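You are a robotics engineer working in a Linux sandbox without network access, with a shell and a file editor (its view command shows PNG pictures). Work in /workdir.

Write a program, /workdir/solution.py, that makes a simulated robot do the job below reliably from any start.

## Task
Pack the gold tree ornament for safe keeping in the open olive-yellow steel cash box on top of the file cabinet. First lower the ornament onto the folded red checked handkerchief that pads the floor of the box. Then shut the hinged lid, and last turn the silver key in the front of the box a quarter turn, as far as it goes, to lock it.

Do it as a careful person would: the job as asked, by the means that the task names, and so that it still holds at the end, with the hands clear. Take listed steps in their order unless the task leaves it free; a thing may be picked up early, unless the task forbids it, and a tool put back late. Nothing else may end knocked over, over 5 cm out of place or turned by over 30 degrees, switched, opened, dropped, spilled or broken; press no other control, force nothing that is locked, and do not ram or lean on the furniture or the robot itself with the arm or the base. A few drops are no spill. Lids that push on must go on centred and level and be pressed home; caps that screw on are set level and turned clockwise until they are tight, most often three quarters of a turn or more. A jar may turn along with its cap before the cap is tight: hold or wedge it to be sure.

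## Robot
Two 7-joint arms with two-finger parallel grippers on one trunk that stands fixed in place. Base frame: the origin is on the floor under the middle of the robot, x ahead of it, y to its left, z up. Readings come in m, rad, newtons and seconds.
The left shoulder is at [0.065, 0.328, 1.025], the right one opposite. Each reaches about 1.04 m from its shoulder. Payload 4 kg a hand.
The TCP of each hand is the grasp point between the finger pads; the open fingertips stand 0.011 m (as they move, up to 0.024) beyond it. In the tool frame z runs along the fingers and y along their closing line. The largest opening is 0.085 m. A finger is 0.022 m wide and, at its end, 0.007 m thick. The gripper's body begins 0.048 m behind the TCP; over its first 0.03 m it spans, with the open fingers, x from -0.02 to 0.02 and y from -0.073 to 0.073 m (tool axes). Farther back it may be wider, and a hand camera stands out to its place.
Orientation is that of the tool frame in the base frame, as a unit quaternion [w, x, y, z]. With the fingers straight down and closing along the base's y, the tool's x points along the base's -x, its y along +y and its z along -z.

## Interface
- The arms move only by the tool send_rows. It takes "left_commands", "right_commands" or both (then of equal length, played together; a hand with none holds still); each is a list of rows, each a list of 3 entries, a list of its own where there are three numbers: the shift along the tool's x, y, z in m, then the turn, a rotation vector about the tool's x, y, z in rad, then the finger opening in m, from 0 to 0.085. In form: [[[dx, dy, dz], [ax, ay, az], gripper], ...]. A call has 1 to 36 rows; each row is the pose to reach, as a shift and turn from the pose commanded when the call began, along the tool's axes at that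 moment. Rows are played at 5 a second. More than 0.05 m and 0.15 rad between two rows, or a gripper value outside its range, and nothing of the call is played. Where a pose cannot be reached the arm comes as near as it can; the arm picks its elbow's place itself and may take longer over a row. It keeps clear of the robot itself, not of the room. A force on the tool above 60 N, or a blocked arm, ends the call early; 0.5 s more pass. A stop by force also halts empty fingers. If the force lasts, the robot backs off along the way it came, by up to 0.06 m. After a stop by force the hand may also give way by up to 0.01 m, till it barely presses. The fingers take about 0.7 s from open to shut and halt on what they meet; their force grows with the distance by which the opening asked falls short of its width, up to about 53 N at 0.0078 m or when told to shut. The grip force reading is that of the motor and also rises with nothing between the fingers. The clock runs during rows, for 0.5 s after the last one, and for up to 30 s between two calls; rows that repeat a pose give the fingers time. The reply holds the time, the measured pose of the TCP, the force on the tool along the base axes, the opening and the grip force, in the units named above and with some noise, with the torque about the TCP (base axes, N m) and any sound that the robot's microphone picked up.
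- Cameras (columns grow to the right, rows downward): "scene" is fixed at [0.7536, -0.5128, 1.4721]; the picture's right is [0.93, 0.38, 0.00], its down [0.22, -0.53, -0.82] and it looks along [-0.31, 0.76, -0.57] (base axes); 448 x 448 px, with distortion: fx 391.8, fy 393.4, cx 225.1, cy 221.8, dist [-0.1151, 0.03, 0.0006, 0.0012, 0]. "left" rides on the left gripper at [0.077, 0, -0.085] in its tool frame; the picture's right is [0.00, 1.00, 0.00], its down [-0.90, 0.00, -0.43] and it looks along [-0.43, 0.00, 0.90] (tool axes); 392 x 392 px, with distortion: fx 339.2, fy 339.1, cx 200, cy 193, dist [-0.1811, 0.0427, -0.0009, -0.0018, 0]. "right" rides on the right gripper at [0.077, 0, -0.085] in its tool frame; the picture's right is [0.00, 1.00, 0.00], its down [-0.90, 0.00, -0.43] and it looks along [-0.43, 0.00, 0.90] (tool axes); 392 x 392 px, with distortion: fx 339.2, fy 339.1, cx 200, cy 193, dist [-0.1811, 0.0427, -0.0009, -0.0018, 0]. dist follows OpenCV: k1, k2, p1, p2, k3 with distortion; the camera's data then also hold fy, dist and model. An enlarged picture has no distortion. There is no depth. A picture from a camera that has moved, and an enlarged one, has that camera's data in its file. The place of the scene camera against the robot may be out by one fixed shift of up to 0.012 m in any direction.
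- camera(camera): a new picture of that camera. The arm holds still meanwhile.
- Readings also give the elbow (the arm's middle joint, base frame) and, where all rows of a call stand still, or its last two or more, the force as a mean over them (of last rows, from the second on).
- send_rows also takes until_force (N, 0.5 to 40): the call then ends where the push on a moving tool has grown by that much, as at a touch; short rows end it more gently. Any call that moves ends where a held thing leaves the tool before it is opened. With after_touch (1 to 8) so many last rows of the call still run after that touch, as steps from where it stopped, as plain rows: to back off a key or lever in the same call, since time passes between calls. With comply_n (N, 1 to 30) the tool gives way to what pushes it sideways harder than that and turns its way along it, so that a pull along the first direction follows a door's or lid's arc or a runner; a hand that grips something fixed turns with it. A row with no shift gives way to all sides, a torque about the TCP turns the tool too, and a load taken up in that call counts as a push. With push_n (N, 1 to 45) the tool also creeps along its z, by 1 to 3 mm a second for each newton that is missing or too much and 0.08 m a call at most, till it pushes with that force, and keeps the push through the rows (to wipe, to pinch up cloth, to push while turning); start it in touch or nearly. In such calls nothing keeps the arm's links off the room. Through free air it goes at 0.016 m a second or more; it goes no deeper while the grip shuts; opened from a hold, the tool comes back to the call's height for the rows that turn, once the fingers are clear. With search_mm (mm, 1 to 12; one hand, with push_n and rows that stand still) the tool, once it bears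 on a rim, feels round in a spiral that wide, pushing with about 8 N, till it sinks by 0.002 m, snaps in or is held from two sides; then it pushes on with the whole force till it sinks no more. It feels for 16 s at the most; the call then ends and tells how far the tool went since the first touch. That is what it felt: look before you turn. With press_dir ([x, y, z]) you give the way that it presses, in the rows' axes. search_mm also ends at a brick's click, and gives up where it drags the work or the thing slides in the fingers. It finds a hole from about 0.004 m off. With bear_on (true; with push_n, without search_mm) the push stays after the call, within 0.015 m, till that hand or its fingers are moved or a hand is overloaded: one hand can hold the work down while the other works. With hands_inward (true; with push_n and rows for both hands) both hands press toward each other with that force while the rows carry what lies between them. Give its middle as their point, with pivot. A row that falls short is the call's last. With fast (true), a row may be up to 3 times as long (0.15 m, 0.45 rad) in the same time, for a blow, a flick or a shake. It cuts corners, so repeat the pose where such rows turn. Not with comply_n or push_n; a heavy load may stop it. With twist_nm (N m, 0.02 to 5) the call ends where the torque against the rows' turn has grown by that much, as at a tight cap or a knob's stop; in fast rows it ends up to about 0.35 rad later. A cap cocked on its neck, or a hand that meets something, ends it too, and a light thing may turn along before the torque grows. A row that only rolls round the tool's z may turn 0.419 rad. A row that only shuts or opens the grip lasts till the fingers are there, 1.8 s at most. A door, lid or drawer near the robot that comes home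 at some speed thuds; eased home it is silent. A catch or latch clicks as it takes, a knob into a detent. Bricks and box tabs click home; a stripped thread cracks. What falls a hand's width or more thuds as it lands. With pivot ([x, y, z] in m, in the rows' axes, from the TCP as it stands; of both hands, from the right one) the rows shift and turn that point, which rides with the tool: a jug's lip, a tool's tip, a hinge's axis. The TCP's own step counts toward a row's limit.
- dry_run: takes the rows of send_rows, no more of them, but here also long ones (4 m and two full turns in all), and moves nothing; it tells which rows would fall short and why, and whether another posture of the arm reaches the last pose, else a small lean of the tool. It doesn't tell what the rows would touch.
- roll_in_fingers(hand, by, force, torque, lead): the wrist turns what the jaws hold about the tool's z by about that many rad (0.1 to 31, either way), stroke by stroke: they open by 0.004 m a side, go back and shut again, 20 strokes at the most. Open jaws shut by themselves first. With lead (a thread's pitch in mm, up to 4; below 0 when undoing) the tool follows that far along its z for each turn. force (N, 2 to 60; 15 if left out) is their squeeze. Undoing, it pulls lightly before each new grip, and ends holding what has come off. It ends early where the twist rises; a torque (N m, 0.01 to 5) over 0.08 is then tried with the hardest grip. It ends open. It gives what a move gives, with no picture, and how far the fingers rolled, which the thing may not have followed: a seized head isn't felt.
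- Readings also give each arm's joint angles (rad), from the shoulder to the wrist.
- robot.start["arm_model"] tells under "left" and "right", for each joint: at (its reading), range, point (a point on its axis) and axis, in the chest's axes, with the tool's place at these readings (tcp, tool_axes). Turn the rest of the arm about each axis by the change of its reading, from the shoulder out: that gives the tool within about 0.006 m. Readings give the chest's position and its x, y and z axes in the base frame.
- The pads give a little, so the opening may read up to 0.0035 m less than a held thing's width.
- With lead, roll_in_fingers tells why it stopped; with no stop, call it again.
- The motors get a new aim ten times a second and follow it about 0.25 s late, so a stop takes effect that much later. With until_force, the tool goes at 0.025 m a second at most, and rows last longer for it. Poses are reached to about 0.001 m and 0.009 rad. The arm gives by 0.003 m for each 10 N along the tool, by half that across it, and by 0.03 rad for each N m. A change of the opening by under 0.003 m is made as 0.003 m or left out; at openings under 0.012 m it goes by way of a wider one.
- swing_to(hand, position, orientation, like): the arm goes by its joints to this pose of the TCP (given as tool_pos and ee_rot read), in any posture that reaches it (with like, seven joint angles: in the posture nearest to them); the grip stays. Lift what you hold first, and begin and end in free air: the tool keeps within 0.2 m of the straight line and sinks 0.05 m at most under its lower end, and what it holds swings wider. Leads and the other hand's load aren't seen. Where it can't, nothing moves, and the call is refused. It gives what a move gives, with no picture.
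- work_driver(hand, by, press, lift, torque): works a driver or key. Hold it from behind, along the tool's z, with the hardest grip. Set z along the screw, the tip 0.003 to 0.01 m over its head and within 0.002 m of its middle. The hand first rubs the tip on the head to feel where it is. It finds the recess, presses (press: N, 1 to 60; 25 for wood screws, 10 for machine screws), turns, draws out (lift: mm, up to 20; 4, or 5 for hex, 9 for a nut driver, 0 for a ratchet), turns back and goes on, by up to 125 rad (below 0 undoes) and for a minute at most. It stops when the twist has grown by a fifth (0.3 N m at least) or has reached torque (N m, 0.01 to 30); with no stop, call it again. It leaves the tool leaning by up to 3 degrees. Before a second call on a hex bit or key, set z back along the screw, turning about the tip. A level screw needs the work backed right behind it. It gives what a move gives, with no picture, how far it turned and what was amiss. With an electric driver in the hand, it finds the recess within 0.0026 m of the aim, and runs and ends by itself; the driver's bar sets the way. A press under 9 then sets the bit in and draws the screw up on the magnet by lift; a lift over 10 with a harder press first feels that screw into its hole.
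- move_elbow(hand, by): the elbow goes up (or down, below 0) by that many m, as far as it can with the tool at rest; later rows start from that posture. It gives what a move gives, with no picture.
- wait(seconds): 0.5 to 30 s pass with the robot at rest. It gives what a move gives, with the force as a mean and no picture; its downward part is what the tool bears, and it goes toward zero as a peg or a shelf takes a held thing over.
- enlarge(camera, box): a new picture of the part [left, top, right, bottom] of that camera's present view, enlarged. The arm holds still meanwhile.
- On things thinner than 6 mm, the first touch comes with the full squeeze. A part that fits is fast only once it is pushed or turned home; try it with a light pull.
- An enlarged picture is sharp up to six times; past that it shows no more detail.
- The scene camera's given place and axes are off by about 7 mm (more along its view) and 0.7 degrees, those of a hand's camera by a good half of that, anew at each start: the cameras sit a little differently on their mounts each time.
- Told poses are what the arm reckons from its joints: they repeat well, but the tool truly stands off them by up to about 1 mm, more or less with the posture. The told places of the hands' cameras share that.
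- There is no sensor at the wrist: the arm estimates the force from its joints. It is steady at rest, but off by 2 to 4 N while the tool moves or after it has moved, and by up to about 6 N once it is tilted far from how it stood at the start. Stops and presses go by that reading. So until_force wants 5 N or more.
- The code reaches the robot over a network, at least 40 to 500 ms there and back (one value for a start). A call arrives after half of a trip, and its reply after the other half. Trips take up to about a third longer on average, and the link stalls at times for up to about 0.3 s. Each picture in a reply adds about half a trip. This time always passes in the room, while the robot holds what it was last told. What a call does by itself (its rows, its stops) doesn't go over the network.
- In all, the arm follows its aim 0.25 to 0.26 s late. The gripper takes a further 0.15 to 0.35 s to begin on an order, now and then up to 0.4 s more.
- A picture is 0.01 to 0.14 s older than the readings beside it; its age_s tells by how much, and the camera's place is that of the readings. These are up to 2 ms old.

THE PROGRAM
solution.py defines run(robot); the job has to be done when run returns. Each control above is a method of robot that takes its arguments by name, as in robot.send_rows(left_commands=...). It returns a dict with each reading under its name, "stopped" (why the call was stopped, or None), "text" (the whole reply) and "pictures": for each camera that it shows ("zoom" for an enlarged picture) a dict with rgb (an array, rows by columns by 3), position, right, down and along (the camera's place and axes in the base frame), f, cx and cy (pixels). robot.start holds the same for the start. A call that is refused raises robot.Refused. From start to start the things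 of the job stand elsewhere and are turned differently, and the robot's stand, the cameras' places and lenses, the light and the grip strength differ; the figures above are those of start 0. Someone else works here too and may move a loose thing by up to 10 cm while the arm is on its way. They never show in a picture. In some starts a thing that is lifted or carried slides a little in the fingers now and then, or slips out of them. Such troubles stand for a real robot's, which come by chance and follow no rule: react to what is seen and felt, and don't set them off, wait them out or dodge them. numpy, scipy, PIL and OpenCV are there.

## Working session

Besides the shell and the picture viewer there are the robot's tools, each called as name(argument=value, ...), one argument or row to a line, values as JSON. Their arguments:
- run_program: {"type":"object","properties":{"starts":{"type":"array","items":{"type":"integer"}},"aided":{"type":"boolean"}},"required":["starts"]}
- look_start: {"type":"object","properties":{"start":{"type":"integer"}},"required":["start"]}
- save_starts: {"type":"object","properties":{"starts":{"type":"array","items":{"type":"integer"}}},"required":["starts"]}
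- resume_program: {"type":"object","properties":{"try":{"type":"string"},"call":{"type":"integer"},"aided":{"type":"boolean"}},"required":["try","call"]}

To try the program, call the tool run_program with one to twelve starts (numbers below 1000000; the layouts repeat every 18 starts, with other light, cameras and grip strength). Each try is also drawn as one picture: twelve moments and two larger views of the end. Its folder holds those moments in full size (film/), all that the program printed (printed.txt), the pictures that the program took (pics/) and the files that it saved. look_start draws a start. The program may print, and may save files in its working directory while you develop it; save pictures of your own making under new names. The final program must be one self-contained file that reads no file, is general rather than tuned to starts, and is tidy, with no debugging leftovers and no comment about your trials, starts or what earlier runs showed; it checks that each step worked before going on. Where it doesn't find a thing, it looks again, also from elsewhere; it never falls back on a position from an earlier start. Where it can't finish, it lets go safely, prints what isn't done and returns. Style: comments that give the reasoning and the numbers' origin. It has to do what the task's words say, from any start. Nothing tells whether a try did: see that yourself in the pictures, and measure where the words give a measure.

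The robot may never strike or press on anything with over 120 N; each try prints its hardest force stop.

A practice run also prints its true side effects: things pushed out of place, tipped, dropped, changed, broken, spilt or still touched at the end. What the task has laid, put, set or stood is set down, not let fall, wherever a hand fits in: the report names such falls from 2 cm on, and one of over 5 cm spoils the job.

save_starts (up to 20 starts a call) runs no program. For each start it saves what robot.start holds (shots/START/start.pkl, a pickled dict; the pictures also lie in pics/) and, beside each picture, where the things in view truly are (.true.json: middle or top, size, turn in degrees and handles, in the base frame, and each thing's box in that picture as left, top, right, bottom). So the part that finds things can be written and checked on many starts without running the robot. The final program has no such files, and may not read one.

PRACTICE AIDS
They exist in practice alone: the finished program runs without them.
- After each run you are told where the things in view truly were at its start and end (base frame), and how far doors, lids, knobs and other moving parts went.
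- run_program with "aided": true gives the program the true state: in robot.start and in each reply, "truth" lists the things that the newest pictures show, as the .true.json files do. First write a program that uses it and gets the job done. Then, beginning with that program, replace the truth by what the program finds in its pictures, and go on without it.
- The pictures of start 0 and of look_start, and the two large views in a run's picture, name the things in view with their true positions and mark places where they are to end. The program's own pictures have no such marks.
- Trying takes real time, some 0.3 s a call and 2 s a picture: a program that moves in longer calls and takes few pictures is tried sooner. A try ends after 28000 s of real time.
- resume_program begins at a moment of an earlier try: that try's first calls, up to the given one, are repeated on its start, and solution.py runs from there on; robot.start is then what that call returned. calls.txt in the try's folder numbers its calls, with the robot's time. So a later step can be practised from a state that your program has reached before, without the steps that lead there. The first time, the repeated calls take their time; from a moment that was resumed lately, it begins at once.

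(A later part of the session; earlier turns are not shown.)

```bash
cd /workdir && cat src/b_vision.py
```

```text
class View:
    """One picture, its camera, and the colour measures that tell the things apart.

    `mount` is the camera's error against its told pose (shift and turn in its own axes).
    It is shared by all views of that camera and improves as the box is fitted.
    """

    def __init__(self, camera, picture, mount, tool=None):
        self.camera, self.mount, self.tool = camera, mount, tool
        self.told_position = np.array(picture["position"], float)
        self.told_axes = Rotation.from_matrix(
            np.column_stack([picture[k] for k in ("right", "down", "along")])).as_matrix()
        self.focal = np.array([picture["f"], picture.get("fy", picture["f"])])
        self.centre = np.array([picture["cx"], picture["cy"]])
        self.dist = np.array(picture.get("dist", np.zeros(5)), float)
        rgb = cv2.GaussianBlur(picture["rgb"].astype(np.float32), (0, 0), 0.7) + 4
        red, self.bright, self.blue = np.moveaxis(rgb, 2, 0)
        # Colour ratios don't change with the brightness of the light. As (redness,
        # yellowness): box (0.12, 0.5), cabinet (0.1, 0.17), cloth (0.55, 0.16),
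        # wood (0.5, 0.7), gold (0.28, 1.0); a colour cast shifts both by up to 0.06.
        self.redness = np.log(red / self.bright)
        self.yellowness = np.log(self.bright / self.blue)
        # This mix is 0.35 on the box's paint and under 0.15 on the cabinet and on wood.
        self.olive = (1.6 * self.bright - 0.6 * red - self.blue) / (self.bright + 4)

    def pose(self, mount=None):
        mount = self.mount if mount is None else mount
        return self.told_position + self.told_axes @ mount[:3], self.told_axes @ turn(mount[3:])

    def in_camera(self, points, mount=None):
        position, axes = self.pose(mount)
        return (np.atleast_2d(points) - position) @ axes

    def pixels(self, flat):
        """Pixels of pinhole coordinates (OpenCV's lens model)."""
        x, y = flat[..., 0], flat[..., 1]
        k1, k2, p1, p2, k3 = self.dist
        r2 = x * x + y * y
        k = 1 + r2 * (k1 + r2 * (k2 + r2 * k3))
        bent = np.stack([x * k + 2 * p1 * x * y + p2 * (r2 + 2 * x * x),
                         y * k + 2 * p2 * x * y + p1 * (r2 + 2 * y * y)], axis=-1)
        return bent * self.focal + self.centre

    def flat(self, points, mount=None):
        """Pinhole coordinates of points in the base frame."""
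        p = self.in_camera(points, mount)
        return p[:, :2] / np.maximum(p[:, 2:], 0.01)

    def project(self, points, mount=None):
        return self.pixels(self.flat(points, mount))

    def rays(self, pixels):
        """Unit directions, in the base frame, of these pixels."""
        bent = (np.atleast_2d(pixels) - self.centre) / self.focal
        flat = cv2.undistortPointsIter(bent[:, None], np.eye(3), self.dist, None, None,
                                       (cv2.TERM_CRITERIA_COUNT, 20, 0))[:, 0]
        rays = np.column_stack([flat, np.ones(len(flat))]) @ self.pose()[1].T
        return rays / np.linalg.norm(rays, axis=1, keepdims=True)

    def on_level(self, pixels, height):
        """Where the rays of these pixels meet a level plane."""
        position, rays = self.pose()[0], self.rays(pixels)
        return position + rays * (height - position[2]) / rays[:, 2:]

    def paint(self):
        """Mask of the box's olive paint."""
        return ((self.olive > 0.23) & (self.redness < 0.27) & (self.redness > -0.05)
                & (self.yellowness < 0.8) & (self.bright > 35))


def sample(image, pixels):
    """The image's values at these pixels; NaN outside it."""
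    return map_coordinates(image, [pixels[..., 1], pixels[..., 0]], order=1, cval=np.nan)


def steepest_fall(image, starts, normals, reach):
    """Search `reach` pixels both ways along each normal for the image's steepest fall.
    Returns the pixels of the edges and which of them are true peaks of the slope."""
    steps = np.arange(-reach - 3, reach + 3.1, 0.5)
    profile = sample(image, starts[:, None] + steps[:, None] * normals[:, None])
    fall = np.nan_to_num(-gaussian_filter1d(profile, 2, axis=1, order=1), nan=-1e3)
    rows, best = np.arange(len(starts)), fall[:, 6:-6].argmax(axis=1) + 6
    before, peak, after = (fall[rows, best + k] for k in (-1, 0, 1))
    found = (peak >= np.maximum(before, after)) & (np.minimum(before, after) > -1e3)
    between = np.clip(0.5 * (before - after) / (before - 2 * peak + after - 1e-9), -1, 1)
    return starts + (steps[best] + 0.5 * between)[:, None] * normals, found


def blobs(mask, smallest):
    """The mask's connected patches, largest first."""
    mask = cv2.morphologyEx(mask.astype(np.uint8), cv2.MORPH_OPEN, np.ones((3, 3), np.uint8))
    _, labels, stats, _ = cv2.connectedComponentsWithStats(mask)
    areas = stats[1:, cv2.CC_STAT_AREA]
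    return [labels == k + 1 for k in np.argsort(-areas)[:6] if areas[k] >= smallest]


def pixels_of(mask):
    return np.argwhere(mask)[:, ::-1].astype(float)


def outline_weights(view, box):
    """Points every 4 pixels along the model's outline, as weights on its corners, and the
    same for a step along the outline."""
    parts = [(view.flat(p) * view.focal[0]).astype(np.float32) for p in box.parts()]
    hulls = [cv2.convexHull(p, returnPoints=False)[:, 0] for p in parts]
    first = np.cumsum([0] + [len(p) for p in parts])
    one = np.eye(first[-1])
    points, steps = [], []
    for k, (part, hull) in enumerate(zip(parts, hulls)):
        others = [parts[j][hulls[j]] for j in range(len(parts)) if j != k]
        for a, b in zip(hull, np.roll(hull, -1)):
            count = min(int(np.linalg.norm(part[a] - part[b]) / 4 + 0.7), 150)
            for t in (np.arange(count) + 0.5) / max(count, 1):
                weights = (1 - t) * one[first[k] + a] + t * one[first[k] + b]
                points.append(weights)
                steps.append((one[first[k] + b] - one[first[k] + a], others))
    points = np.reshape(points, (-1, len(one)))
    flat = view.flat(points @ np.vstack(box.parts()))
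    shown = [i for i, p in enumerate(flat) if p @ p < 0.9 and all(
        cv2.pointPolygonTest(other, tuple(p * view.focal[0]), True) < -3 for other in steps[i][1])]
    return points[shown], np.reshape([steps[i][0] for i in shown], (-1, len(one)))


def outline_edges(view, box, reach):
    """Match the model's outline to the edge of the paint. Returns the weights, edge pixels
    and normals of the matches, and how many outline points were open to view."""
    weights, steps = outline_weights(view, box)
    model = np.vstack(box.parts())
    starts = view.project(weights @ model)
    along = view.project((weights + 0.01 * steps) @ model) - starts
    normals = along[:, ::-1] * [1, -1] / np.linalg.norm(along, axis=1, keepdims=True)
    edges, found = steepest_fall(view.olive, starts, normals, reach)
    inside, outside = (sample(view.olive, edges + k * normals) for k in (-3, 3))
    found &= (inside > 0.22) & (inside - outside > 0.12)
    # Where the picture is dark, the black gripper may hide the outline.
    open_to_view = np.sum(sample(view.bright, starts - 3 * normals) > 70)
    return weights[found], edges[found], normals[found], open_to_view


def pad_edges(view, reach):
    """Match the end and the far side of each finger pad, which stand dark against the
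    background. Their places on the tool are known, so they tie the camera to the TCP.
    Returns points in the base frame, edge pixels and normals."""
    position, axes, opening = view.tool
    t = np.linspace(0.15, 0.85, 8)[:, None]
    points, steps, inward = [], [], []
    for side in (-1, 1):
        corner = np.array([-FINGER_WIDTH / 2, side * opening / 2, fingertip(opening)])
        for edge, other in ((FINGER_WIDTH * X, -Z), (-0.03 * Z, X)):
            points += list(corner + t * edge)
            steps += [0.01 * edge] * len(t)
            inward += [0.001 * other] * len(t)
    points = np.array(points) @ axes.T + position
    starts = view.project(points)
    along, inward = (view.project(points + np.array(d) @ axes.T) - starts for d in (steps, inward))
    normals = along[:, ::-1] * [1, -1] / np.linalg.norm(along, axis=1, keepdims=True)
    normals *= -np.sign(np.sum(normals * inward, axis=1, keepdims=True))
    edges, found = steepest_fall(-view.bright, starts, normals, reach)
    inside, outside = (sample(view.bright, edges + k * normals) for k in (-3, 3))
    found &= (inside < 90) & (outside > 1.5 * inside)
    return points[found], edges[found], normals[found]


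def fit_box(views, box, spread, reaches, free_mounts=False, pads=False):
    """Fit the box to its outline in the views. `spread` is how far each of its numbers may
    be off. With `free_mounts` the cameras' mounts are fitted too, with `pads` also to the
    fingers. Returns the box and each view's share of outline within 1.5 pixels of an edge."""
    mounts = {v.camera: v.mount for v in views} if free_mounts else {}
    slot = {name: slice(5 + 6 * i, 11 + 6 * i) for i, name in enumerate(mounts)}
    expected = np.concatenate([box.numbers, np.zeros(6 * len(mounts))])
    # By the data sheet the scene camera is off by about 10 mm and 0.7 degrees, and a
    # hand's camera by 4 mm and 0.4 degrees.
    spreads = np.concatenate([spread] + [
        np.repeat([0.010, 0.7 * DEG] if name == "scene" else [0.004, 0.4 * DEG], 3)
        for name in mounts])
    state = np.concatenate([box.numbers, *mounts.values()])

    def miss(state, view, points, edges, normals):
        mount = state[slot[view.camera]] if mounts else None
        return np.sum((view.project(points, mount) - edges) * normals, axis=1)

    def misses(state):
        model = np.vstack(Box(*state[:5]).parts())
        return ([miss(state, v, m[0] @ model, m[1], m[2]) for v, m in zip(views, outlines)]
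                + [miss(state, v, *m) for v, m in fingers])

    for reach in reaches:
        outlines = [outline_edges(v, Box(*state[:5]), reach) for v in views]
        fingers = [(v, pad_edges(v, 2 * reach)) for v in views if pads and v.tool]
        for _ in range(4):
            # Gauss-Newton steps that play down stray edges. Neighbouring edge points err
            # together, so each one counts as if it were good to 2 pixels only.
            now = np.concatenate(misses(state))
            slopes = np.column_stack([(np.concatenate(misses(state + 1e-3 * d)) - now) / 1e-3
                                      for d in np.diag(spreads)])
            weighted = slopes.T / (1 + (now / (reach / 4)) ** 2) / 2.0 ** 2
            state = state - spreads * np.linalg.solve(
                weighted @ slopes + np.eye(len(state)),
                weighted @ now + (state - expected) / spreads)
        for name, mount in mounts.items():
            mount[:] = state[slot[name]]
    shares = [np.sum(np.abs(miss) < 1.5) / max(outline[3], 60)
              for miss, outline in zip(misses(state), outlines)]
    return Box(*state[:5]), shares


def silhouette(view, box, size, scale):
    """The box, drawn into a square pinhole picture with this focal length."""
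    shape = np.zeros((size, size), np.uint8)
    for part in box.parts():
        flat = np.clip(view.flat(part), -20, 20) * scale + size / 2
        cv2.fillConvexPoly(shape, cv2.convexHull(np.int32(flat * 16)), 1, shift=4)
    return shape > 0


def pinhole_pixels(view, size, scale):
    """The view's pixel for each pixel of such a pinhole picture."""
    return view.pixels((np.stack(np.meshgrid(range(size), range(size)), axis=-1) - size / 2) / scale)


def stray_paint(views, box):
    """The share of the box's paint that shows outside the model's silhouette. An arm in
    front of the box only hides paint, so this rises only if the model is wrong."""
    size, scale = 224, 140.0
    stray, total = 1, 1
    for view in views:
        shape = cv2.dilate(np.uint8(silhouette(view, box, size, scale)), np.ones((3, 3))) > 0
        pixels = pinhole_pixels(view, size, scale)
        for patch in blobs(view.paint(), 400):
            patch = sample(patch.astype(float), pixels) > 0.5
            if np.any(patch & shape):
                stray, total = stray + np.sum(patch & ~shape), total + np.sum(patch)
    return stray / total


def search_box(views, known=None):
    """Rough pose of the box, from how well its silhouette covers the paint in all views,
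    or None. A `known` box gives the height, so that one view is enough."""
    size, scale = 112, 70.0     # small pinhole pictures that hold each camera's whole field
    seen, centres = [], []
    for view in views:
        patches = blobs(view.paint(), 400)
        if patches:
            pixels = pinhole_pixels(view, size, scale)
            paint = sample(np.any(patches, axis=0).astype(float), pixels) > 0.5
            seen.append((view, paint, (sample(view.bright, pixels) > 70) & ~paint))
            centres.append((view, pixels_of(patches[0]).mean(axis=0)))
    if len(seen) < (1 if known else 2):
        return None

    def overlap(numbers):
        both, either = 0, 1
        for view, paint, other in seen:
            shape = silhouette(view, Box(*numbers), size, scale)
            both += np.count_nonzero(paint & shape)
            either += np.count_nonzero(paint | (other & shape))
        return both / either * (0 <= numbers[4] <= LID_OPEN + 10 * DEG)

    def climb(numbers, strides):
        moves = np.diag([1, 1, 0 if known else 1, 6, 4])    # metres and radians alike
        moves = [sign * m for m in moves if m.any() for sign in (1, -1)]
        best = overlap(numbers)
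        for stride in strides:
            for _ in range(25):
                before = best
                for move in moves:
                    score = overlap(numbers + stride * move)
                    if score > best:
                        best, numbers = score, numbers + stride * move
                if best == before:
                    break
        return best, numbers

    if known:
        middle = np.mean([view.on_level(c, known.z + RIM)[0] for view, c in centres], axis=0)
        turns = product(known.yaw + np.array([-30, 0, 30]) * DEG, (0, LID_OPEN / 2, LID_OPEN))
    else:   # the point nearest to the rays through the middle of the paint
        across = [np.eye(3) - np.outer(*view.rays(c)[[0, 0]]) for view, c in centres]
        middle = np.linalg.lstsq(sum(across), sum(
            a @ view.pose()[0] for a, (view, _) in zip(across, centres)), rcond=None)[0]
        turns = product(np.arange(-180, 180, 30) * DEG, [LID_OPEN])
    tries = [climb(np.array([*(middle - RIM * Z), *angles]), (0.04, 0.02)) for angles in turns]
    tries = [climb(numbers, (0.01, 0.005, 0.0025))
             for _, numbers in sorted(tries, key=lambda t: -t[0])[:3]]
    return Box(*max(tries, key=lambda t: t[0])[1])


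def fit_ball(view, patch):
    """The middle of a ball round a patch of gold, from the cone of rays that graze it.
    Returns it with the share of the ball's outline that the picture bears out."""
    position, angles = view.pose()[0], np.arange(0, 360, 4) * DEG
    outward = np.column_stack([np.cos(angles), np.sin(angles)])
    centre, radius = cv2.minEnclosingCircle(pixels_of(patch).astype(np.float32))
    starts = centre + radius * outward
    for reach in (3 + int(radius / 6), 3):
        # Gold reflects hardly any blue, whatever it mirrors, so blue shows its edge best.
        # Only the outer fifth pales, where it mirrors a white ground at a grazing angle.
        edges, found = steepest_fall(-view.blue, starts, outward, reach)
        deep, inside, outside = (sample(view.yellowness, edges + k * outward)
                                 for k in (-2 - radius / 5, -3, 3))
        found &= (deep > 0.65) & (inside - outside > 0.15)
        if found.mean() < 0.25:
            return position, 0.0
        # Rays that graze a ball all have the same product with its direction.
        rays, weights = view.rays(edges[found]), np.ones(found.sum())
        for _ in range(8):
            axis = np.linalg.lstsq(rays * weights[:, None], weights, rcond=None)[0]
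            cone = np.arccos(min(1 / np.linalg.norm(axis), 0.99999))
            off = (np.arccos(np.minimum(rays @ unit(axis), 1)) - cone) * view.focal[0]
            weights = 1 / np.sqrt(1 + (off / (0.5 + radius / 80)) ** 2)
        axis = unit(axis)
        around = view.rays(starts)
        around -= np.outer(around @ axis, axis)
        around /= np.linalg.norm(around, axis=1, keepdims=True)
        starts = view.project(position + np.cos(cone) * axis + np.sin(cone) * around)
    return (position + axis * BALL_RADIUS / np.sin(cone),
            np.sum(np.abs(off) < 1 + radius / 30) / len(angles))


def find_ornament(view, box):
    """The ornament's middle, or None. Shadows in the box are as yellow as its paler parts,
    so both a wide and a strict idea of gold are tried, and the roundest patch is taken."""
    best, ornament = 1 / 3, None
    for level in (0.75, 1.0):
        gold = (view.yellowness > np.maximum(level, view.redness + 0.55)) & (view.redness > 0.1)
        gold = cv2.morphologyEx(np.uint8(gold), cv2.MORPH_CLOSE, np.ones((5, 5), np.uint8))
        for patch in blobs(gold, 80):
            middle, share = fit_ball(view, patch)
            slack = 0.1 * np.linalg.norm(middle - view.pose()[0])   # range by size is weak
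            if share > best and -slack < middle[2] - box.z - BALL_RADIUS < 0.13 + slack:
                best, ornament = share, middle
    return ornament


def fused(sightings):
    """One position from several (camera position, position seen). A sighting is good to
    0.3 % of its range across the line of sight, and to 1.5 % along it."""
    weights = []
    for camera, seen in sightings:
        along = np.outer(unit(seen - camera), unit(seen - camera))
        weights.append(((np.eye(3) - along) / 0.003 ** 2 + along / 0.015 ** 2)
                       / np.sum((seen - camera) ** 2))
    return np.linalg.solve(sum(weights), sum(w @ s[1] for w, s in zip(weights, sightings)))


def find_tray(views, box, ball):
    """The clear tray round or near the ornament, or None. Its lip shows only as a faint
    line, so the views are laid on the lip's level, where that line alone agrees between
    them, and are matched to its shape. Slopes are squared as complex numbers: this keeps
    a line's direction and drops whether it is light or dark."""
    cell, half, span = 0.0015, 80, 100      # the template's half side and the search, in cells

    def square(cells):
        steps = np.arange(-cells, cells + 1) * cell
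        return np.stack(np.meshgrid(steps, steps), axis=-1)

    def lines(image):
        rows, columns = np.gradient(image)
        return np.nan_to_num((columns + 1j * rows) ** 2)

    def channels(image):
        return np.dstack([image.real, image.imag]).astype(np.float32)

    plan = ball[:2] + square(half + span)
    level = np.dstack([plan, np.full(plan.shape[:2], box.z + TRAY_RIM)]).reshape(-1, 3)
    seen = 0
    for view in views:
        pixels = view.project(level).reshape(plan.shape)
        slopes = lines(sample(np.log(view.bright), pixels))
        # Faint and strong lines count alike, down to the grain of 0.6 % a cell.
        slopes /= cv2.GaussianBlur(np.abs(slopes), (0, 0), 3) + 0.006 ** 2
        seen += slopes * (sample(view.yellowness, pixels) < 0.35) / len(views)
    best, tray = 0.6, None      # a tray scores 0.75 or more, other things up to 0.45
    for yaw in np.arange(0, 180, 3) * DEG:
        axes = turn(yaw * Z)[:2, :2]
        out = beyond_lip(square(half) @ axes) / cell
        # Straight edges abound on the cabinet; round corners are the tray's own.
        in_corner = np.all(np.abs(square(half) @ axes) > TRAY_HALF - TRAY_CORNER, axis=-1)
        template = lines(out) * np.exp(-out ** 2) * (1 + in_corner)
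        match = cv2.matchTemplate(channels(seen), channels(template / np.abs(template).sum()),
                                  cv2.TM_CCORR)
        # The wall can't run through the ornament.
        match *= np.abs(beyond_lip(square(span) @ axes) + TRAY_LIP / 2) > BALL_RADIUS - 0.003
        _, score, _, (column, row) = cv2.minMaxLoc(match)
        if score > best:
            best, tray = score, Tray(np.array([*plan[row + half, column + half], box.z]), yaw)
    return tray


def find_cloth(view, box):
    """The middle of the handkerchief's top in box axes, or None unless all of it shows."""
    red = (view.redness > 0.33) & (view.redness - view.yellowness > 0.12)
    for patch in blobs(red, 200):
        points = box.local(view.on_level(pixels_of(patch), box.z + CLOTH_TOP))
        middle, sides, _ = cv2.minAreaRect(points[:, :2].astype(np.float32))
        if abs(middle[0]) < HALF_DEPTH and abs(middle[1]) < HALF_WIDTH and min(sides) > 0.085:
            return np.array([*middle, CLOTH_TOP])
    return None
```

```bash
cd /workdir && cat src/c_arm.py
```

```text
def gripper_spheres(opening, pads=True):
    """Spheres that cover the gripper and the wrist, as rows of x, y, z, radius in tool axes."""
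    tip, half = fingertip(opening), opening / 2
    spheres = [(0, y, -0.068, 0.02) for y in (-0.025, 0, 0.025)]                # palm
    spheres += [(0, 0, z, 0.045) for z in np.arange(-0.115, -0.32, -0.025)]     # wrist
    spheres += [(-0.046, 0, z, 0.021) for z in (-0.092, -0.115)]                # side block
    spheres += [(0.082, 0, -0.097, 0.024), (0.055, 0, -0.11, 0.012)]            # hand camera
    spheres += [(0.056, y, -0.147, 0.026) for y in (-0.028, 0, 0.028)]          # its housing
    joint, knuckle = np.array([half + 0.014, tip - 0.047]), np.array([0.06, tip - 0.082])
    for x, side in product((-1, 1), (-1, 1)):
        for y, z in np.linspace(joint, knuckle, 4):                             # finger links
            spheres.append((x * 0.007, side * y, z, 0.011))
        if pads:    # 7 mm thick at the tip, 14 mm at the root
            spheres += [(x * FINGER_WIDTH / 2, side * (half + y), tip, 0) for y in (0, 0.007)]
            for back, r in np.linspace((0.004, 0.004), (0.036, 0.007), 5):
                spheres.append((x * (FINGER_WIDTH / 2 - r), side * (half + r), tip - back, r))
    return np.array(spheres)


def between(start, end, shift, angle):
    """Poses from `start` (left out) to `end`, at most `shift` and `angle` apart.
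    A pose is the TCP's position and the tool's axes, as the columns of a matrix."""
    (p0, axes0), (p1, axes1) = start, end
    vector = turn_of(axes0.T @ axes1)
    count = int(max(np.linalg.norm(p1 - p0) / shift, np.linalg.norm(vector) / angle)) + 1
    return [(p0 + (p1 - p0) * t, axes0 @ turn(vector * t))
            for t in np.arange(1, count + 1) / count]


def filled(poses, shift, angle):
    """The first pose, and on through the others in even steps."""
    return [poses[0]] + [pose for start, end in zip(poses, poses[1:])
                         for pose in between(start, end, shift, angle)]


def shifted(pose, by):
    return pose[0] + by, pose[1]


def raised(pose, height):
    """The pose moved straight up to at least this height."""
    return shifted(pose, max(height - pose[0][2], 0) * Z)


def drawn_back(pose, by):
    """The pose moved back along the tool's own axis."""
    return shifted(pose, -by * pose[1][:, 2])


class Arm:
    """One arm: a model of its joints to plan with, and its moves."""

    def __init__(self, robot, hand, readings):
        self.robot, self.hand, self.readings = robot, hand, readings
        model = robot.start["arm_model"][hand]
        chest, chest_axes = np.array(readings["chest position"]), np.array(readings["chest axes"])
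        self.model_angles, self.limits = np.array(model["at"]), np.array(model["range"])
        self.joint_points = np.array(model["point"]) @ chest_axes + chest
        self.joint_axes = np.array([unit(a) for a in np.array(model["axis"]) @ chest_axes])
        self.model_tcp = np.array(model["tcp"]) @ chest_axes + chest
        self.model_axes = Rotation.from_matrix((model["tool_axes"] @ chest_axes).T).as_matrix()
        self.trunk, self.shoulder = chest[:2], self.joint_points[1]
        self.opening = WIDEST       # the opening that the next rows ask for
        self.aim = self.pose        # the pose last commanded
        self.clicks = 0             # how many calls have heard a click

    def reading(self, name):
        return self.readings[f"{self.hand}_{name}"]

    @property
    def pose(self):
        w, x, y, z = self.reading("ee_rot")
        return np.array(self.reading("tool_pos")), Rotation.from_quat([x, y, z, w]).as_matrix()

    @property
    def width(self):
        return self.reading("grip_width")

    def forward(self, angles):
        """The tool's pose, and each joint's point and axis, at these joint angles."""
        rotation, shift, points, axes = np.eye(3), np.zeros(3), [], []
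        for point, axis, angle in zip(self.joint_points, self.joint_axes,
                                      angles - self.model_angles):
            points.append(rotation @ point + shift)
            axes.append(rotation @ axis)
            rotation = rotation @ turn(axis * angle)
            shift = points[-1] - rotation @ point
        tool = rotation @ self.model_tcp + shift, rotation @ self.model_axes
        return tool, np.array(points), np.array(axes)

    def slack(self, angles):
        return np.minimum(angles - self.limits[:, 0], self.limits[:, 1] - angles)

    def solve(self, pose, angles=None):
        """Joint angles for a pose, or None. Without `angles` to start from, the posture is
        the plain one: facing the target with the elbow up, over everything on the cabinet."""
        if angles is None:
            facing = heading(drawn_back(pose, 0.2)[0] - self.shoulder)
            angles = np.array([facing * self.joint_axes[0, 2], 0.6, 0, 1.4, 0, 0.7, 0])
            axes, _, joint_axes = self.forward(angles)
            angles[6] = turn_of(pose[1] @ axes[1].T) @ joint_axes[6]
        for _ in range(30):
            (position, axes), points, joint_axes = self.forward(angles)
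            error = np.concatenate([pose[0] - position, 0.3 * turn_of(pose[1] @ axes.T)])
            if np.linalg.norm(error) < 0.001:
                return angles
            # Damped least squares, in which joints near their ends move least.
            slopes = np.vstack([np.cross(joint_axes, position - points).T, 0.3 * joint_axes.T])
            eager = slopes * np.clip(self.slack(angles) / 0.5, 0.05, 1)
            change = eager.T @ np.linalg.solve(eager @ slopes.T + 2e-4 * np.eye(6), error)
            angles = np.clip(angles + change * min(1, 0.3 / np.abs(change).max()), *self.limits.T)
        return None

    def margin(self, poses):
        """How near any joint comes to its end along these poses; below 0 if out of reach.
        An upright upper arm counts as an end too: past it, the elbow swings round. So does
        the trunk's pole, with the forearm 0.1 m from its axis; 1 cm counts as 0.05 rad."""
        angles, least = None, np.inf
        for pose in poses:
            angles = self.solve(pose, angles)
            if angles is None:
                return -1.0
            elbow, wrist = self.forward(angles)[1][[3, 5]]
            pole = np.linalg.norm(np.linspace(elbow, wrist, 6)[:, :2] - self.trunk, axis=1).min()
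            outward = unit(elbow - self.shoulder)[:2] @ unit((wrist - self.shoulder)[:2])
            least = min(least, self.slack(angles).min(), outward, 5 * (pole - 0.1))
        return least

    def rows(self, origin, poses):
        position, axes = origin
        return {f"{self.hand}_commands": [
            [((p - position) @ axes).tolist(), turn_of(axes.T @ a).tolist(), float(self.opening)]
            for p, a in poses]}

    def can_follow(self, poses):
        """Ask the robot whether it reaches these poses, in turn, from where it is."""
        try:
            return "short" not in self.robot.dry_run(**self.rows(self.pose, poses))["text"]
        except self.robot.Refused:
            return False

    def note(self, reply):
        self.readings.update(reply)
        self.clicks += "click" in reply["text"]

    def move(self, poses, speed=0.2, spin=0.6, touching=False, **stops):
        """Go through the poses at `speed` (m/s) and `spin` (rad/s); rows play 5 a second.
        Rows count from the pose last commanded. In free air the measured pose stands for
        that, which keeps errors from adding up; while `touching` it would add the arm's
        give each time. Returns whether one of the `stops` ended the move."""
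        origin = self.aim if touching else self.pose
        way = filled([origin, *poses], speed / 5, spin / 5)[1:] + [poses[-1]]
        for first in range(0, len(way), 36):
            part = way[first:first + 36]
            reply = self.robot.send_rows(**self.rows(origin, part), **stops)
            self.note(reply)
            stopped, short = reply["stopped"], "out of reach" in reply["text"]
            origin = self.aim = self.pose if stopped or short else part[-1]
            if stopped and "asked" in stopped:
                return True
            if stopped:
                raise Trouble(stopped.split(";")[0])
            if short:
                raise OutOfReach(f"the {self.hand} arm fell short")
        return False

    def grip(self, opening):
        """Set the fingers, with the tool still. The rows give them 1.2 s, enough to arrive."""
        self.opening = opening
        self.note(self.robot.send_rows(**self.rows(self.aim, [self.aim] * 6)))

    def swing(self, poses):
        """Go by the joints to the first of these poses that works, in the plain posture."""
        for pose in poses:
            angles = self.solve(pose)
            x, y, z, w = Rotation.from_matrix(pose[1]).as_quat().tolist()
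            if angles is not None:
                with suppress(self.robot.Refused):
                    self.note(self.robot.swing_to(hand=self.hand, position=pose[0].tolist(),
                                                  orientation=[w, x, y, z], like=angles.tolist()))
                    self.aim = self.pose
            if np.linalg.norm(self.pose[0] - pose[0]) < 0.02:
                return
        raise OutOfReach(f"the {self.hand} arm can't swing into place")
```

```bash
cd /workdir && sed -n 1,420p src/d_job.py
```

```text
# Openings. The ornament reads 0.059 to 0.061 across its facets. The grip rises by 7 N for
# each mm that the opening falls short, so this squeezes it with 25 to 35 N and the tab with 20.
BALL_OPEN, BALL_WIDTH, BALL_GRIP = 0.072, 0.060, 0.0555
TAB_OPEN, TAB_GRIP = 0.068, 0.047
KEY_OPEN = 0.034
# Heights over the cabinet top. The ornament is carried low, in case it slips.
CARRY = RIM + BALL_RADIUS + 0.015
APPROACH = 0.10
OVER_LID = 0.38             # the open lid ends at 0.27
# Directions that the hand may point in, counted from straight out of its shoulder.
AZIMUTHS = np.arange(-110, 111, 10) * DEG
LID_TILTS = np.array([(10, 45), (10, 35), (20, 45), (20, 35), (10, 25), (20, 25)]) * DEG
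KEY_TILTS = np.array([45, 40, 50, 35, 55, 30]) * DEG
KEY_STROKE = 50 * DEG
FELT = 8                    # a touch; the force reading alone wanders by up to 4 N


@dataclass(frozen=True)
class Grasp:
    """How the hand holds the ornament: the tool's `tilt` off straight down, its `spin` about
    its own axis, and the ornament's middle in tool axes. Tilt and spin together slant the
    jaws' line, so that one finger can stay above a rim close by."""
    tilt: float
    spin: float
    held: np.ndarray

    def pose(self, ball, azimuth):
        axes = leaning(azimuth, self.tilt) @ turn(self.spin * Z)
        return ball - axes @ self.held, axes

    @property
    def cost(self):
        """Upright grasps with the ornament deep and central on the pads hold best."""
        return 0.1 * self.tilt + 0.05 * abs(self.spin) + 25 * np.linalg.norm(self.held)


def grasps_at(places):
    return [Grasp(tilt * DEG, spin * DEG, np.array([x, 0, z]) / 1000)
            for tilt, spin, (x, z) in product(range(0, 61, 10), range(-90, 91, 15), places)]


# The pads span 11 mm each way in x and end at z = 19 mm. A full grasp has the ornament's
# widest part well on them. A nip has it at or up to 8 mm past their edge: that is within the
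# rubber's friction, and enough to move it out of a corner where no finger fits beside it.
FULL_GRASPS = grasps_at([(0, 2), (0, 7), (0, 12), (-5, 12), (5, 12)])
NIPS = grasps_at([(0, 18), (0, 23), (0, 27)]
                 + [(side * x, z) for side in (-1, 1) for x, z in ((10, 18), (13, 22), (16, 25))])


def lid_arc(box, tilts, lids):
    """The pads on the two ends of the lid's tab, at these lid angles. The jaws' line is
    parallel to the hinge, so the tab can pivot between them as the lid turns; it does so
    where it passes the pads' edge. That spot is kept in the middle of the fingertips, and
    their corners 2.5 mm off the lid. The tool's tilt goes from the first of `tilts` to the
    second as the lid shuts."""
    reach = 0.0025 + 0.003 + FINGER_WIDTH / 2 * abs(np.cos(box.lid + tilts[0]))
    poses = []
    for lid in lids:
        pivot = replace(box, lid=lid).on_lid([-LID_LENGTH - reach, 0, TAB_HEIGHT])
        axes = leaning(box.yaw, np.interp(lid, (0, LID_OPEN), tilts[::-1]))
        poses.append(drawn_back((pivot, axes), fingertip(TAB_WIDTH) - 0.003))
    return poses


def key_arc(box, tilt, back):
    """The pads round the key's bow, as the whole hand rolls about the key's axis in the way
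    that locks: from `back` short of upright to 2 degrees past it, for the arm's give."""
    poses = []
    for roll in np.linspace(-back, 2 * DEG, 6):
        axes = turn(-roll * box.axes[:, 0]) @ leaning(box.yaw, tilt)
        poses.append(drawn_back((box.at([-0.108, 0, KEY_HEIGHT]), axes), fingertip(0) - 0.008))
    return poses


class Job:
    def __init__(self, robot):
        self.robot = robot
        readings = dict(robot.start)
        self.arms = {hand: Arm(robot, hand, readings) for hand in ("left", "right")}
        self.mounts = {camera: np.zeros(6) for camera in ("scene", "left", "right")}
        self.arm = None             # the arm in use
        self.surveyed = None        # the arm whose camera has surveyed the box
        self.shunned = None         # the arm that last fell short in this step
        self.box = self.tray = None
        self.cloth = None           # the middle of the handkerchief's top, in box axes
        self.ball = None            # where the ornament was last seen
        self.sightings = []         # of the ornament, since it last moved
        self.grasp = None           # how it is held, while it is
        self.picked_at = None       # the pose at which it was gripped
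        self.latched = False

    def log(self, *a):
        pass

    # Moving

    def room(self, spheres, poses):
        """For each pose, the gap between these spheres on the tool and the nearest thing."""
        positions, axes = map(np.array, zip(*poses))
        centres = (positions[:, None] + spheres[:, :3] @ axes.transpose(0, 2, 1)).reshape(-1, 3)
        distance = np.min([t.distance(centres) for t in (self.box, self.tray) if t], axis=0)
        return (distance.reshape(len(poses), -1) - spheres[:, 3]).min(axis=1)

    def route(self, goal):
        """The lowest clear way to a pose: straight, round a side of the lid, or over it."""
        box, here = self.box, self.arm.pose
        spheres, enough = gripper_spheres(self.arm.opening), 0.025
        if self.grasp:
            spheres, enough = np.vstack([spheres, [*self.grasp.held, BALL_RADIUS]]), 0.014
        routes = [[goal]]
        for height in (CARRY, 0.16, 0.25, OVER_LID):
            up, down = raised(here, box.z + height), raised(goal, box.z + height)
            side = np.sign(box.local(here[0] + goal[0] - box.origin)[1])
            detours = [[(box.at([x, side * (HALF_WIDTH + y), height]), here[1])]
                       for x, y in ((0.04, 0.04), (0.0, 0.07))]
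            routes += [[up, *detour, down, goal] for detour in [[], *detours]]
        # Either end may have less room than is enough. Near it, the way may be as tight.
        at_ends = self.room(spheres, [here, goal]) - 0.002
        for widening, route in product((0.15, 0), routes):
            poses = filled([here, *route], 0.01, 0.1)
            from_ends = np.linalg.norm([[p - here[0], p - goal[0]] for p, _ in poses], axis=2)
            needed = (np.minimum(at_ends, 0.75 * at_ends) + widening * from_ends).min(axis=1)
            if np.all(self.room(spheres, poses) >= needed.clip(max=enough)):
                return route
        return None

    def rise(self, arm):
        """Lift a hand to over the open lid, or as near to that as it gets."""
        with suppress(OutOfReach):
            arm.move([raised(arm.pose, self.box.z + OVER_LID)])

    def unwind(self, *goals):
        """Swing the arm into the plain posture, high over one of the goals or over the box."""
        self.rise(self.arm)
        poses = [raised(pose, self.box.z + OVER_LID)
                 for pose in (*goals, *self.viewpoints(self.box.origin, 0.45, 35))]
        self.arm.swing(sorted(poses, key=lambda pose: self.arm.margin([pose]) < 0.2))

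    def enter(self, ways):
        """Go to the beginning of the first of these ways that the robot says it can follow
        to the end, and return that way's index. An empty hand unwinds its arm before it
        makes do with any but the first."""
        for fresh in (False, True) if ways else ():
            if fresh:
                self.log("fresh posture")
                self.unwind(ways[0][0])
            for index, way in enumerate(ways if fresh or self.grasp else ways[:1]):
                route = self.route(way[0])
                if route and self.arm.can_follow(route + way[1:]):
                    # The arm follows late; each corner comes twice so that it isn't cut.
                    self.arm.move([pose for pose in route for _ in range(2)],
                                  speed=0.1 if self.grasp else 0.2)
                    return index
        raise OutOfReach(f"the {self.arm.hand} arm has no clear way there")

    def use(self, rating):
        """Take the best rated arm, unless it has just fallen short; park the other one."""
        idle, self.arm = sorted(self.arms.values(), key=lambda arm: (
            arm is not self.shunned, rating(arm) + 0.1 * (arm is self.surveyed)))
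        if self.surveyed is not self.arm:
            self.surveyed = None
            self.rise(idle)
            side = np.sign(idle.shoulder[1])
            idle.swing([(idle.shoulder + [0.24, 0.08 * side, 0.17], leaning(0.3 * side, 0.1))])
            self.survey()
            self.surveyed = self.arm

    def facing(self, point):
        return heading(point - self.arm.shoulder)

    # Looking

    def view_of(self, camera, picture):
        arm = self.arms.get(camera)
        return View(camera, picture, self.mounts[camera], arm and (*arm.pose, arm.width))

    def look(self, camera=None):
        camera = camera or self.arm.hand
        return self.view_of(camera, self.robot.camera(camera=camera)["pictures"][camera])

    def viewpoints(self, target, distance, tilt, spin=0):
        """Up to three easy poses that aim the hand's camera at the target. The tool leans
        away from the shoulder by about `tilt` degrees. A `spin` about the tool's axis takes
        the camera round to one side, while the arm stays in its plain posture."""
        poses, changes = [], product(range(-45, 46, 15), range(-40, 21, 5))
        for aside, lower in sorted(changes, key=lambda change: np.hypot(*change)):
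            axes = leaning(self.facing(target) + aside * DEG, (tilt + lower) * DEG)
            axes = axes @ turn(spin * DEG * Z)
            sight = (axes @ turn(-CAMERA_PITCH * Y))[:, 2]
            pose = target - distance * sight - axes @ CAMERA_AT, axes
            if self.room(gripper_spheres(WIDEST), [pose]) > 0.035 and self.arm.margin([pose]) > 0.3:
                poses.append(pose)
            if len(poses) == 3:
                break
        return poses

    def look_at(self, *aim):
        self.arm.opening = WIDEST       # keeps the fingers at the picture's edges
        self.enter([[pose] for pose in self.viewpoints(*aim)])
        return self.look()

    def find_box(self):
        """Find the box in the first pictures, or else with the hands looking round."""
        views = [self.view_of(*item) for item in self.robot.start["pictures"].items()]
        for azimuth in (None, 0, 50, -50):
            if azimuth is not None:
                for arm in self.arms.values():
                    with suppress(OutOfReach):
                        arm.swing([(arm.shoulder + [0.35, 0, 0.25], leaning(azimuth * DEG, 1.0))])
                views = [self.look(camera) for camera in self.mounts]
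            if box := search_box(views):
                box, shares = fit_box(views, box, [0.03, 0.03, 0.03, 0.2, 0.2], (10, 5, 3), True)
                if sorted(shares)[-2] > 0.35:       # two cameras agree on it
                    self.box = box
                    self.log("start", shares, stray_paint(views, box))
                    for view in views:
                        self.glimpse_ornament(view)
                    return
            for mount in self.mounts.values():
                mount[:] = 0
        raise Trouble("the box isn't in sight")

    def survey(self):
        """Look at the box from three sides, and fit it together with the cameras' mounts.
        That brings the error from up to 10 mm down to about 2 mm."""
        self.unwind()
        views = [self.look_at(self.box.at([0.03, 0, 0.09]), 0.42, tilt, spin)
                 for tilt, spin in ((30, -65), (50, 0), (30, 65))] + [self.look("scene")]
        spread = [0.02, 0.02, 0.02, 0.1, 0.1]
        for anew in (False, True):
            box = search_box(views, self.box) if anew else self.box
            if box:
                box, _ = fit_box(views, box, spread, (14, 7, 3), free_mounts=True)
                box, shares = fit_box(views, box, spread, (6, 3, 3), free_mounts=True, pads=True)
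                self.log("shares", shares, stray_paint(views, box))
                if np.median(shares) > 0.45 and stray_paint(views, box) < 0.03:
                    self.box = box
                    self.log("survey", self.mounts[self.arm.hand])
                    return self.follow_cloth(views)
        raise Trouble("the box isn't where it was, or it moved while being looked at")

    def follow_box(self, views):
        """Bring the box's pose up to date, searching anew if it has moved far."""
        for anew in (False, True):
            box = search_box(views, self.box) if anew else self.box
            if box:
                box, shares = fit_box(views, box, [0.004, 0.004, 0.0005, 0.02, 0.05], (8, 4, 3))
                self.log("shares", shares, stray_paint(views, box))
                if stray_paint(views, box) < 0.03 and max(shares) > 0.3:
                    self.box = box
                    self.log("refit")
                    return self.follow_cloth(views)
        self.surveyed = None
        raise Trouble("the box isn't where it was")

    def follow_cloth(self, views):
        found = [c for view in views if (c := find_cloth(view, self.box)) is not None]
        if found:
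            self.cloth = np.mean(found, axis=0)

    def sight_ornament(self, view):
        """The camera's position and the ornament's middle as seen from there, or None."""
        middle = find_ornament(view, self.box)
        self.log("ball", middle)
        return None if middle is None else (view.pose()[0], middle)

    def glimpse_ornament(self, view):
        """Note the ornament's rough place, if it shows. From afar its height tells the range
        better than its size does."""
        middle = find_ornament(view, self.box)
        if middle is not None:
            self.ball = view.on_level(view.project(middle), self.box.z + TRAY_FLOOR + BALL_RADIUS)[0]
        return middle is not None

    # Packing the ornament

    def in_box(self, point):
        return np.all(np.abs(self.box.local(point)[:2]) < (HALF_DEPTH, HALF_WIDTH))

    def locate_ornament(self):
        """Seek the ornament where it was last seen, in the box and round the box; then look
        at it and at its tray from two sides at least."""
        self.glimpse_ornament(self.look("scene"))
        places = [] if self.ball is None else [self.ball]
        places += [self.box.at([x, y, BALL_RADIUS]) for x, y in (
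            (0, 0), (0.1, -0.25), (0.1, 0.25), (0.3, 0), (-0.2, 0))]
        self.use(lambda arm: -np.linalg.norm(places[0] - arm.shoulder))
        for place in places:
            with suppress(OutOfReach):
                views = [self.look_at(place, 0.33, 40)]
                if self.glimpse_ornament(views[0]):
                    break
        else:
            raise Trouble("the ornament isn't in sight")
        for spin in (65, -65):
            views.append(self.look_at(self.ball, 0.30, 30, spin))
            self.sightings = [s for view in views if (s := self.sight_ornament(view))]
            tray = None if self.in_box(self.ball) else find_tray(views, self.box, self.ball)
            if len(self.sightings) > 1 and (tray or self.in_box(self.ball)):
                break
        self.follow_box([*views, self.look("scene")])
        self.tray = tray or self.tray
        self.ball = self.sightings[-1][1]
        if any(np.linalg.norm(seen - self.ball) > 0.02 for _, seen in self.sightings):
            raise Trouble("the ornament has moved")
        self.ball = fused(self.sightings)
        self.log("tray", tray)
        self.log("ball", self.ball)

    def rest(self):
        """Where the ornament's middle is to come."""
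        if self.cloth is None:
            self.surveyed = None
            raise Trouble("the handkerchief isn't in sight")
        return self.box.at(self.cloth + BALL_RADIUS * Z)

    def ease(self, ball, grasps, level):
        """How well each grasp works from each azimuth on an ornament at `ball`: to get there
        along the fingers, and to lift it to `level`. It is 1 with 10 mm of room and with
        0.35 rad left to every joint, and less with less of either."""
        azimuths = self.facing(ball) + AZIMUTHS
        by_tilt = {grasp.tilt: replace(grasps[0], tilt=grasp.tilt, spin=0) for grasp in grasps}
        margin = {tilt: [self.arm.margin([grasp.pose(ball, a)]) for a in azimuths]
                  for tilt, grasp in by_tilt.items()}
        ease = np.minimum(np.array([margin[grasp.tilt] for grasp in grasps]) / 0.35, 1)
        poses = [[grasp.pose(ball, a) for a in azimuths] for grasp in grasps]
        stages = [(BALL_OPEN, back, 0) for back in np.linspace(0, APPROACH, 6)]
        stages += [(BALL_WIDTH, 0, up) for up in np.linspace(0, level - ball[2], 4)]
        for opening, back, up in stages:
            spheres = gripper_spheres(opening)
            for row, row_poses in zip(ease, poses):
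                if (left := np.flatnonzero(row > 0)).size:
                    moved = [shifted(drawn_back(row_poses[k], back), up * Z) for k in left]
                    row[left] = np.minimum(row[left], self.room(spheres, moved) / 0.010)
        return ease, azimuths

    def plan(self, grasps, goal, level):
        """The best grasps, one for each azimuth, that work both where the ornament lies and
        at the goal. The hand only turns about the vertical in between, so the ornament stays
        upright. Returns rows of ease, grasp, and the azimuths at the two places."""
        pick, there = self.ease(self.ball, grasps, level)
        place, here = self.ease(goal, grasps, level)
        pick, place = pick[:, :, None], place[:, None, :]
        ease = np.minimum(pick, place)
        score = (ease + 0.1 * (pick + place) - 0.05 * np.abs(there[:, None] - here)
                 - 0.03 * np.abs(AZIMUTHS)[:, None] - np.array([[[g.cost]] for g in grasps]))
        score[ease < 0.15] = -np.inf
        plans = []
        for a in np.argsort(-score.max(axis=(0, 2)))[:5]:
            g, b = np.unravel_index(score[:, a].argmax(), score[:, a].shape)
            if np.isfinite(score[g, a, b]):
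                plans.append((ease[g, a, b], grasps[g], there[a], here[b]))
        self.log("plans", len(plans), *[(p[0], np.round([p[1].tilt / DEG, p[1].spin / DEG, *p[1].held[::2] * 1e3, p[2] / DEG, p[3] / DEG]).astype(int).tolist()) for p in plans[:2]])
        return plans

    def pick_up(self, plans, goal, level):
        """Grip the ornament by one of the plans and lift its middle to `level`."""
        arm, ways = self.arm, []
        for _, grasp, there, here in plans:
            low, down = grasp.pose(self.ball, there), grasp.pose(goal, here)
            ways.append([drawn_back(low, APPROACH), low, shifted(low, (level - self.ball[2]) * Z),
                         shifted(down, (level - goal[2]) * Z), down])
        arm.opening = BALL_OPEN
        _, grasp, azimuth, _ = plans[self.enter(ways)]
        # Close in along the fingers, and make sure each time that the ornament is still there.
        for back in (0.05, 0.0, None):
            sighting = self.sight_ornament(self.look())
            if not sighting or np.linalg.norm(sighting[1] - self.ball) > 0.012:
                raise Trouble("the ornament has moved")
            self.sightings.append(sighting)
            self.ball = fused(self.sightings)
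            if back is not None and arm.move([drawn_back(grasp.pose(self.ball, azimuth), back)],
                                             speed=0.05, until_force=FELT):
                raise Trouble("the hand met something on its way to the ornament")
        self.log("ball", self.ball)
        arm.grip(BALL_GRIP)
        self.grasp, self.picked_at = grasp, arm.pose
        self.check_hold()
        arm.move([shifted(arm.aim, max(level - self.ball[2], 0.01) * Z)], speed=0.06, touching=True)
        self.check_hold()

    def holds_ornament(self):
        """With nothing between them the jaws would have gone on to BALL_GRIP, and read 0 N."""
        return abs(self.arm.width - BALL_WIDTH) < 0.006 and self.arm.reading("gripper_force") > 6

    def check_hold(self):
        if not self.holds_ornament():
            raise Trouble("the ornament isn't in the fingers")

    def carry(self, goal, level):
        """Bring the ornament over the goal, at `level`."""
        grasp, axes = self.grasp, self.arm.pose[1]
        (ease,), azimuths = self.ease(goal, [grasp], level)
        downs = [grasp.pose(goal, a) for a in azimuths]
        turns = np.array([np.linalg.norm(turn_of(down[1] @ axes.T)) for down in downs])
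        self.enter([[shifted(downs[k], (level - goal[2]) * Z), downs[k]]
                    for k in np.argsort(0.05 * turns - ease)[:5] if ease[k] > 0.1])
        self.check_hold()

    def set_down(self, goal):
        """Lower the ornament, the last part slowly, until it is felt to stand; then let go.
        It may touch up to 25 mm early, if it has slid toward the fingertips."""
        arm, start = self.arm, self.arm.pose
        down = goal - start[1] @ self.grasp.held, start[1]
        arm.move([raised(down, start[0][2])], speed=0.05)
        arm.move([shifted(down, 0.01 * Z)], speed=0.05, until_force=FELT)
        arm.move([shifted(down, -0.012 * Z)], speed=0.012, until_force=6)
        self.log("lowered", arm.pose[0] - down[0])
        if arm.pose[0][2] - down[0][2] > 0.025:
            arm.move([start], speed=0.05)
            raise Trouble("the hand met something while lowering the ornament")
        self.release(BALL_OPEN)
        self.ball = goal

    def release(self, opening):
        """Open the fingers and draw them back the way they point."""
        self.arm.grip(opening)
        self.grasp = None
        with suppress(OutOfReach):
            self.arm.move([drawn_back(self.arm.pose, 0.06)], speed=0.06)
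```

```bash
cd /workdir && sed -n 420,900p src/d_job.py
```

```text
            self.arm.move([drawn_back(self.arm.pose, 0.06)], speed=0.06)

    def free_ornament(self):
        """Find the ornament and plan its way. If it lies too near a wall for a full grasp,
        first move it to the middle of the tray or the box, barely lifted."""
        self.locate_ornament()
        plans, middle = self.plan(FULL_GRASPS, self.rest(), self.box.z + CARRY), self.rest()
        if self.tray and not self.in_box(self.ball):
            middle = self.tray.origin + (TRAY_FLOOR + BALL_RADIUS) * Z
        if (not plans or plans[0][0] < 0.7) and np.linalg.norm(middle - self.ball) > 0.02:
            level = middle[2] + 0.012
            self.pick_up(self.plan(NIPS, middle, level) or plans, middle, level)
            self.carry(middle, level)
            self.set_down(middle)
            self.locate_ornament()
            plans = self.plan(FULL_GRASPS, self.rest(), self.box.z + CARRY)
        return plans

    def pack(self):
        """An ornament that has slipped is picked up again, wherever it lies, and lowered."""
        plans = self.free_ornament()
        level, goal = self.box.z + CARRY, None
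        self.pick_up(plans, self.rest(), level)
        for _ in range(4):      # until a look finds the box still where the ornament was brought
            self.follow_box([self.look(), self.look("scene")])
            if goal is not None and np.linalg.norm(self.rest() - goal) < 0.01:
                break
            goal = self.rest()
            self.carry(goal, level)
        else:
            raise Trouble("the box keeps moving")
        self.set_down(self.rest())
        view = self.look_at(self.box.at([0, 0, RIM]), 0.36, 35)
        self.follow_box([view])
        sighting = self.sight_ornament(view)
        if not sighting or np.linalg.norm(sighting[1] - self.rest()) > 0.025:
            raise Trouble("the ornament doesn't lie on the middle of the handkerchief")

    # Shutting the lid

    def face_box(self, height):
        view = self.look_at(self.box.at([0, 0, height]), 0.36, 45)
        self.follow_box([view, self.look("scene")])

    def lid_ease(self, arm):
        """How well the arm follows the lid with each pair of tilts; 1 is well enough."""
        lids = np.linspace(self.box.lid, 0, 7)
        return np.array([min(arm.margin(lid_arc(self.box, tilts, lids)) / 0.35, 1)
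                         for tilts in LID_TILTS])

    def lower_lid(self):
        """Pinch the tab and guide the lid all the way: let go early, it would fall."""
        arm, box = self.arm, self.box
        options = LID_TILTS
        arcs = [lid_arc(box, tilts, np.linspace(box.lid, 0, 7)) for tilts in options]
        order = np.argsort(-self.lid_ease(arm), kind="stable")
        self.log("lid plans", self.lid_ease(arm))
        arm.opening = TAB_OPEN
        best = order[self.enter([[drawn_back(arcs[k][0], 0.05), *arcs[k]] for k in order])]
        if arm.move(arcs[best][:1], speed=0.04, until_force=FELT):
            raise Trouble("the hand met something on its way to the lid's tab")
        arm.grip(TAB_GRIP)
        if abs(arm.width - TAB_WIDTH) > 0.002:
            raise Trouble("the lid's tab isn't in the fingers")
        clicks = arm.clicks
        arm.move(lid_arc(box, options[best], np.linspace(box.lid, 8 * DEG, 25)), speed=0.08, touching=True)
        arm.move(lid_arc(box, options[best], np.linspace(8 * DEG, -2 * DEG, 4)), speed=0.02, touching=True, until_force=12)
        self.log("home", arm.pose[0] - arcs[best][-1][0])
        self.latched = arm.clicks > clicks
        self.box = replace(box, lid=0.0)
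        self.release(TAB_OPEN)

    def shut(self):
        self.use(lambda arm: self.lid_ease(arm).max())
        self.face_box(0.12)
        if self.box.lid > 8 * DEG:
            self.lower_lid()
        self.face_box(RIM)
        if self.box.lid > 3 * DEG or not self.latched:
            raise Trouble("the lid isn't shut")

    # Locking

    def key_ease(self, arm):
        """How well the arm makes a stroke with each tilt. It is 1 with 0.35 rad left to
        every joint and 15 mm of room round the gripper."""
        spheres = gripper_spheres(KEY_OPEN, pads=False)
        arcs = [key_arc(self.box, tilt, KEY_STROKE) for tilt in KEY_TILTS]
        return np.array([min(arm.margin(arc) / 0.35, self.room(spheres, arc).min() / 0.015, 1)
                         for arc in arcs])

    def grip_key(self, back):
        """Grip the bow with the hand rolled back by this much. Returns the way from there to
        upright, and the angle between bow and pads, which follows from the width."""
        arm, ease = self.arm, self.key_ease(self.arm)
        self.log("key plans", ease)
        arcs = [key_arc(self.box, KEY_TILTS[k], back)
                for k in np.argsort(-ease, kind="stable") if ease[k] > 0.2]
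        arm.opening = KEY_OPEN
        arc = arcs[self.enter([[drawn_back(arc[0], 0.07), *arc] for arc in arcs])]
        if arm.move(arc[:1], speed=0.04, until_force=FELT):
            raise Trouble("the hand met something on its way to the key")
        arm.grip(0.0)
        if not BOW_THICK / 2 < arm.width < BOW_WIDTH + 0.003:
            raise Trouble("the key isn't in the fingers")
        return arc, np.arcsin(np.clip((arm.width - BOW_THICK) / (BOW_WIDTH - BOW_THICK), 0, 1))

    def lock(self):
        """Feel how far the bow is from upright, and turn it by no more than that. The hand
        can't roll back a whole quarter turn, but pads that close aslant on the bow turn it
        the first part of the way themselves."""
        self.use(lambda arm: self.key_ease(arm).max())
        for _ in range(4):
            self.face_box(RIM)
            arc, left = self.grip_key(0)
            self.log("left", left / DEG)
            if left > 5 * DEG:
                self.release(KEY_OPEN)
                arc, slant = self.grip_key(min(left, KEY_STROKE))
                self.log("slant", slant / DEG)
            self.arm.move(arc, spin=0.3, touching=True, twist_nm=1.0)
            self.release(KEY_OPEN)
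            if left <= 5 * DEG:
                return self.face_box(RIM)
        raise Trouble("the key doesn't turn all the way")

    # Retries

    def recover(self):
        """After a hitch: put the ornament back if it is held, let go, and back off."""
        arm = self.arm
        if self.grasp and self.holds_ornament():
            with suppress(Trouble):
                self.enter([[shifted(self.picked_at, 0.012 * Z)]])
            with suppress(Trouble):
                arm.move([shifted(arm.pose, (self.box.z - arm.pose[0][2]) * Z)],
                         speed=0.02, until_force=6)
        if arm:
            with suppress(Trouble):
                self.release(min(max(arm.opening, arm.width + 0.012), WIDEST))

    def persist(self, step, tries):
        """Do a step, starting over from a fresh look after each hitch. Returns whether it worked."""
        self.shunned = None
        for _ in range(tries):
            try:
                step()
                return True
            except Trouble as trouble:
                print(f"{step.__name__}: {trouble}")
                self.log("TROUBLE", trouble)
                if isinstance(trouble, OutOfReach):
                    self.shunned = self.arm
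                self.recover()
        return False


def run(robot):
    job = Job(robot)
    steps = [(job.find_box, 1), (job.pack, 8), (job.shut, 4), (job.lock, 4)]
    for step, tries in steps:
        if not job.persist(step, tries):
            print("not done:", step.__name__)
            break
```

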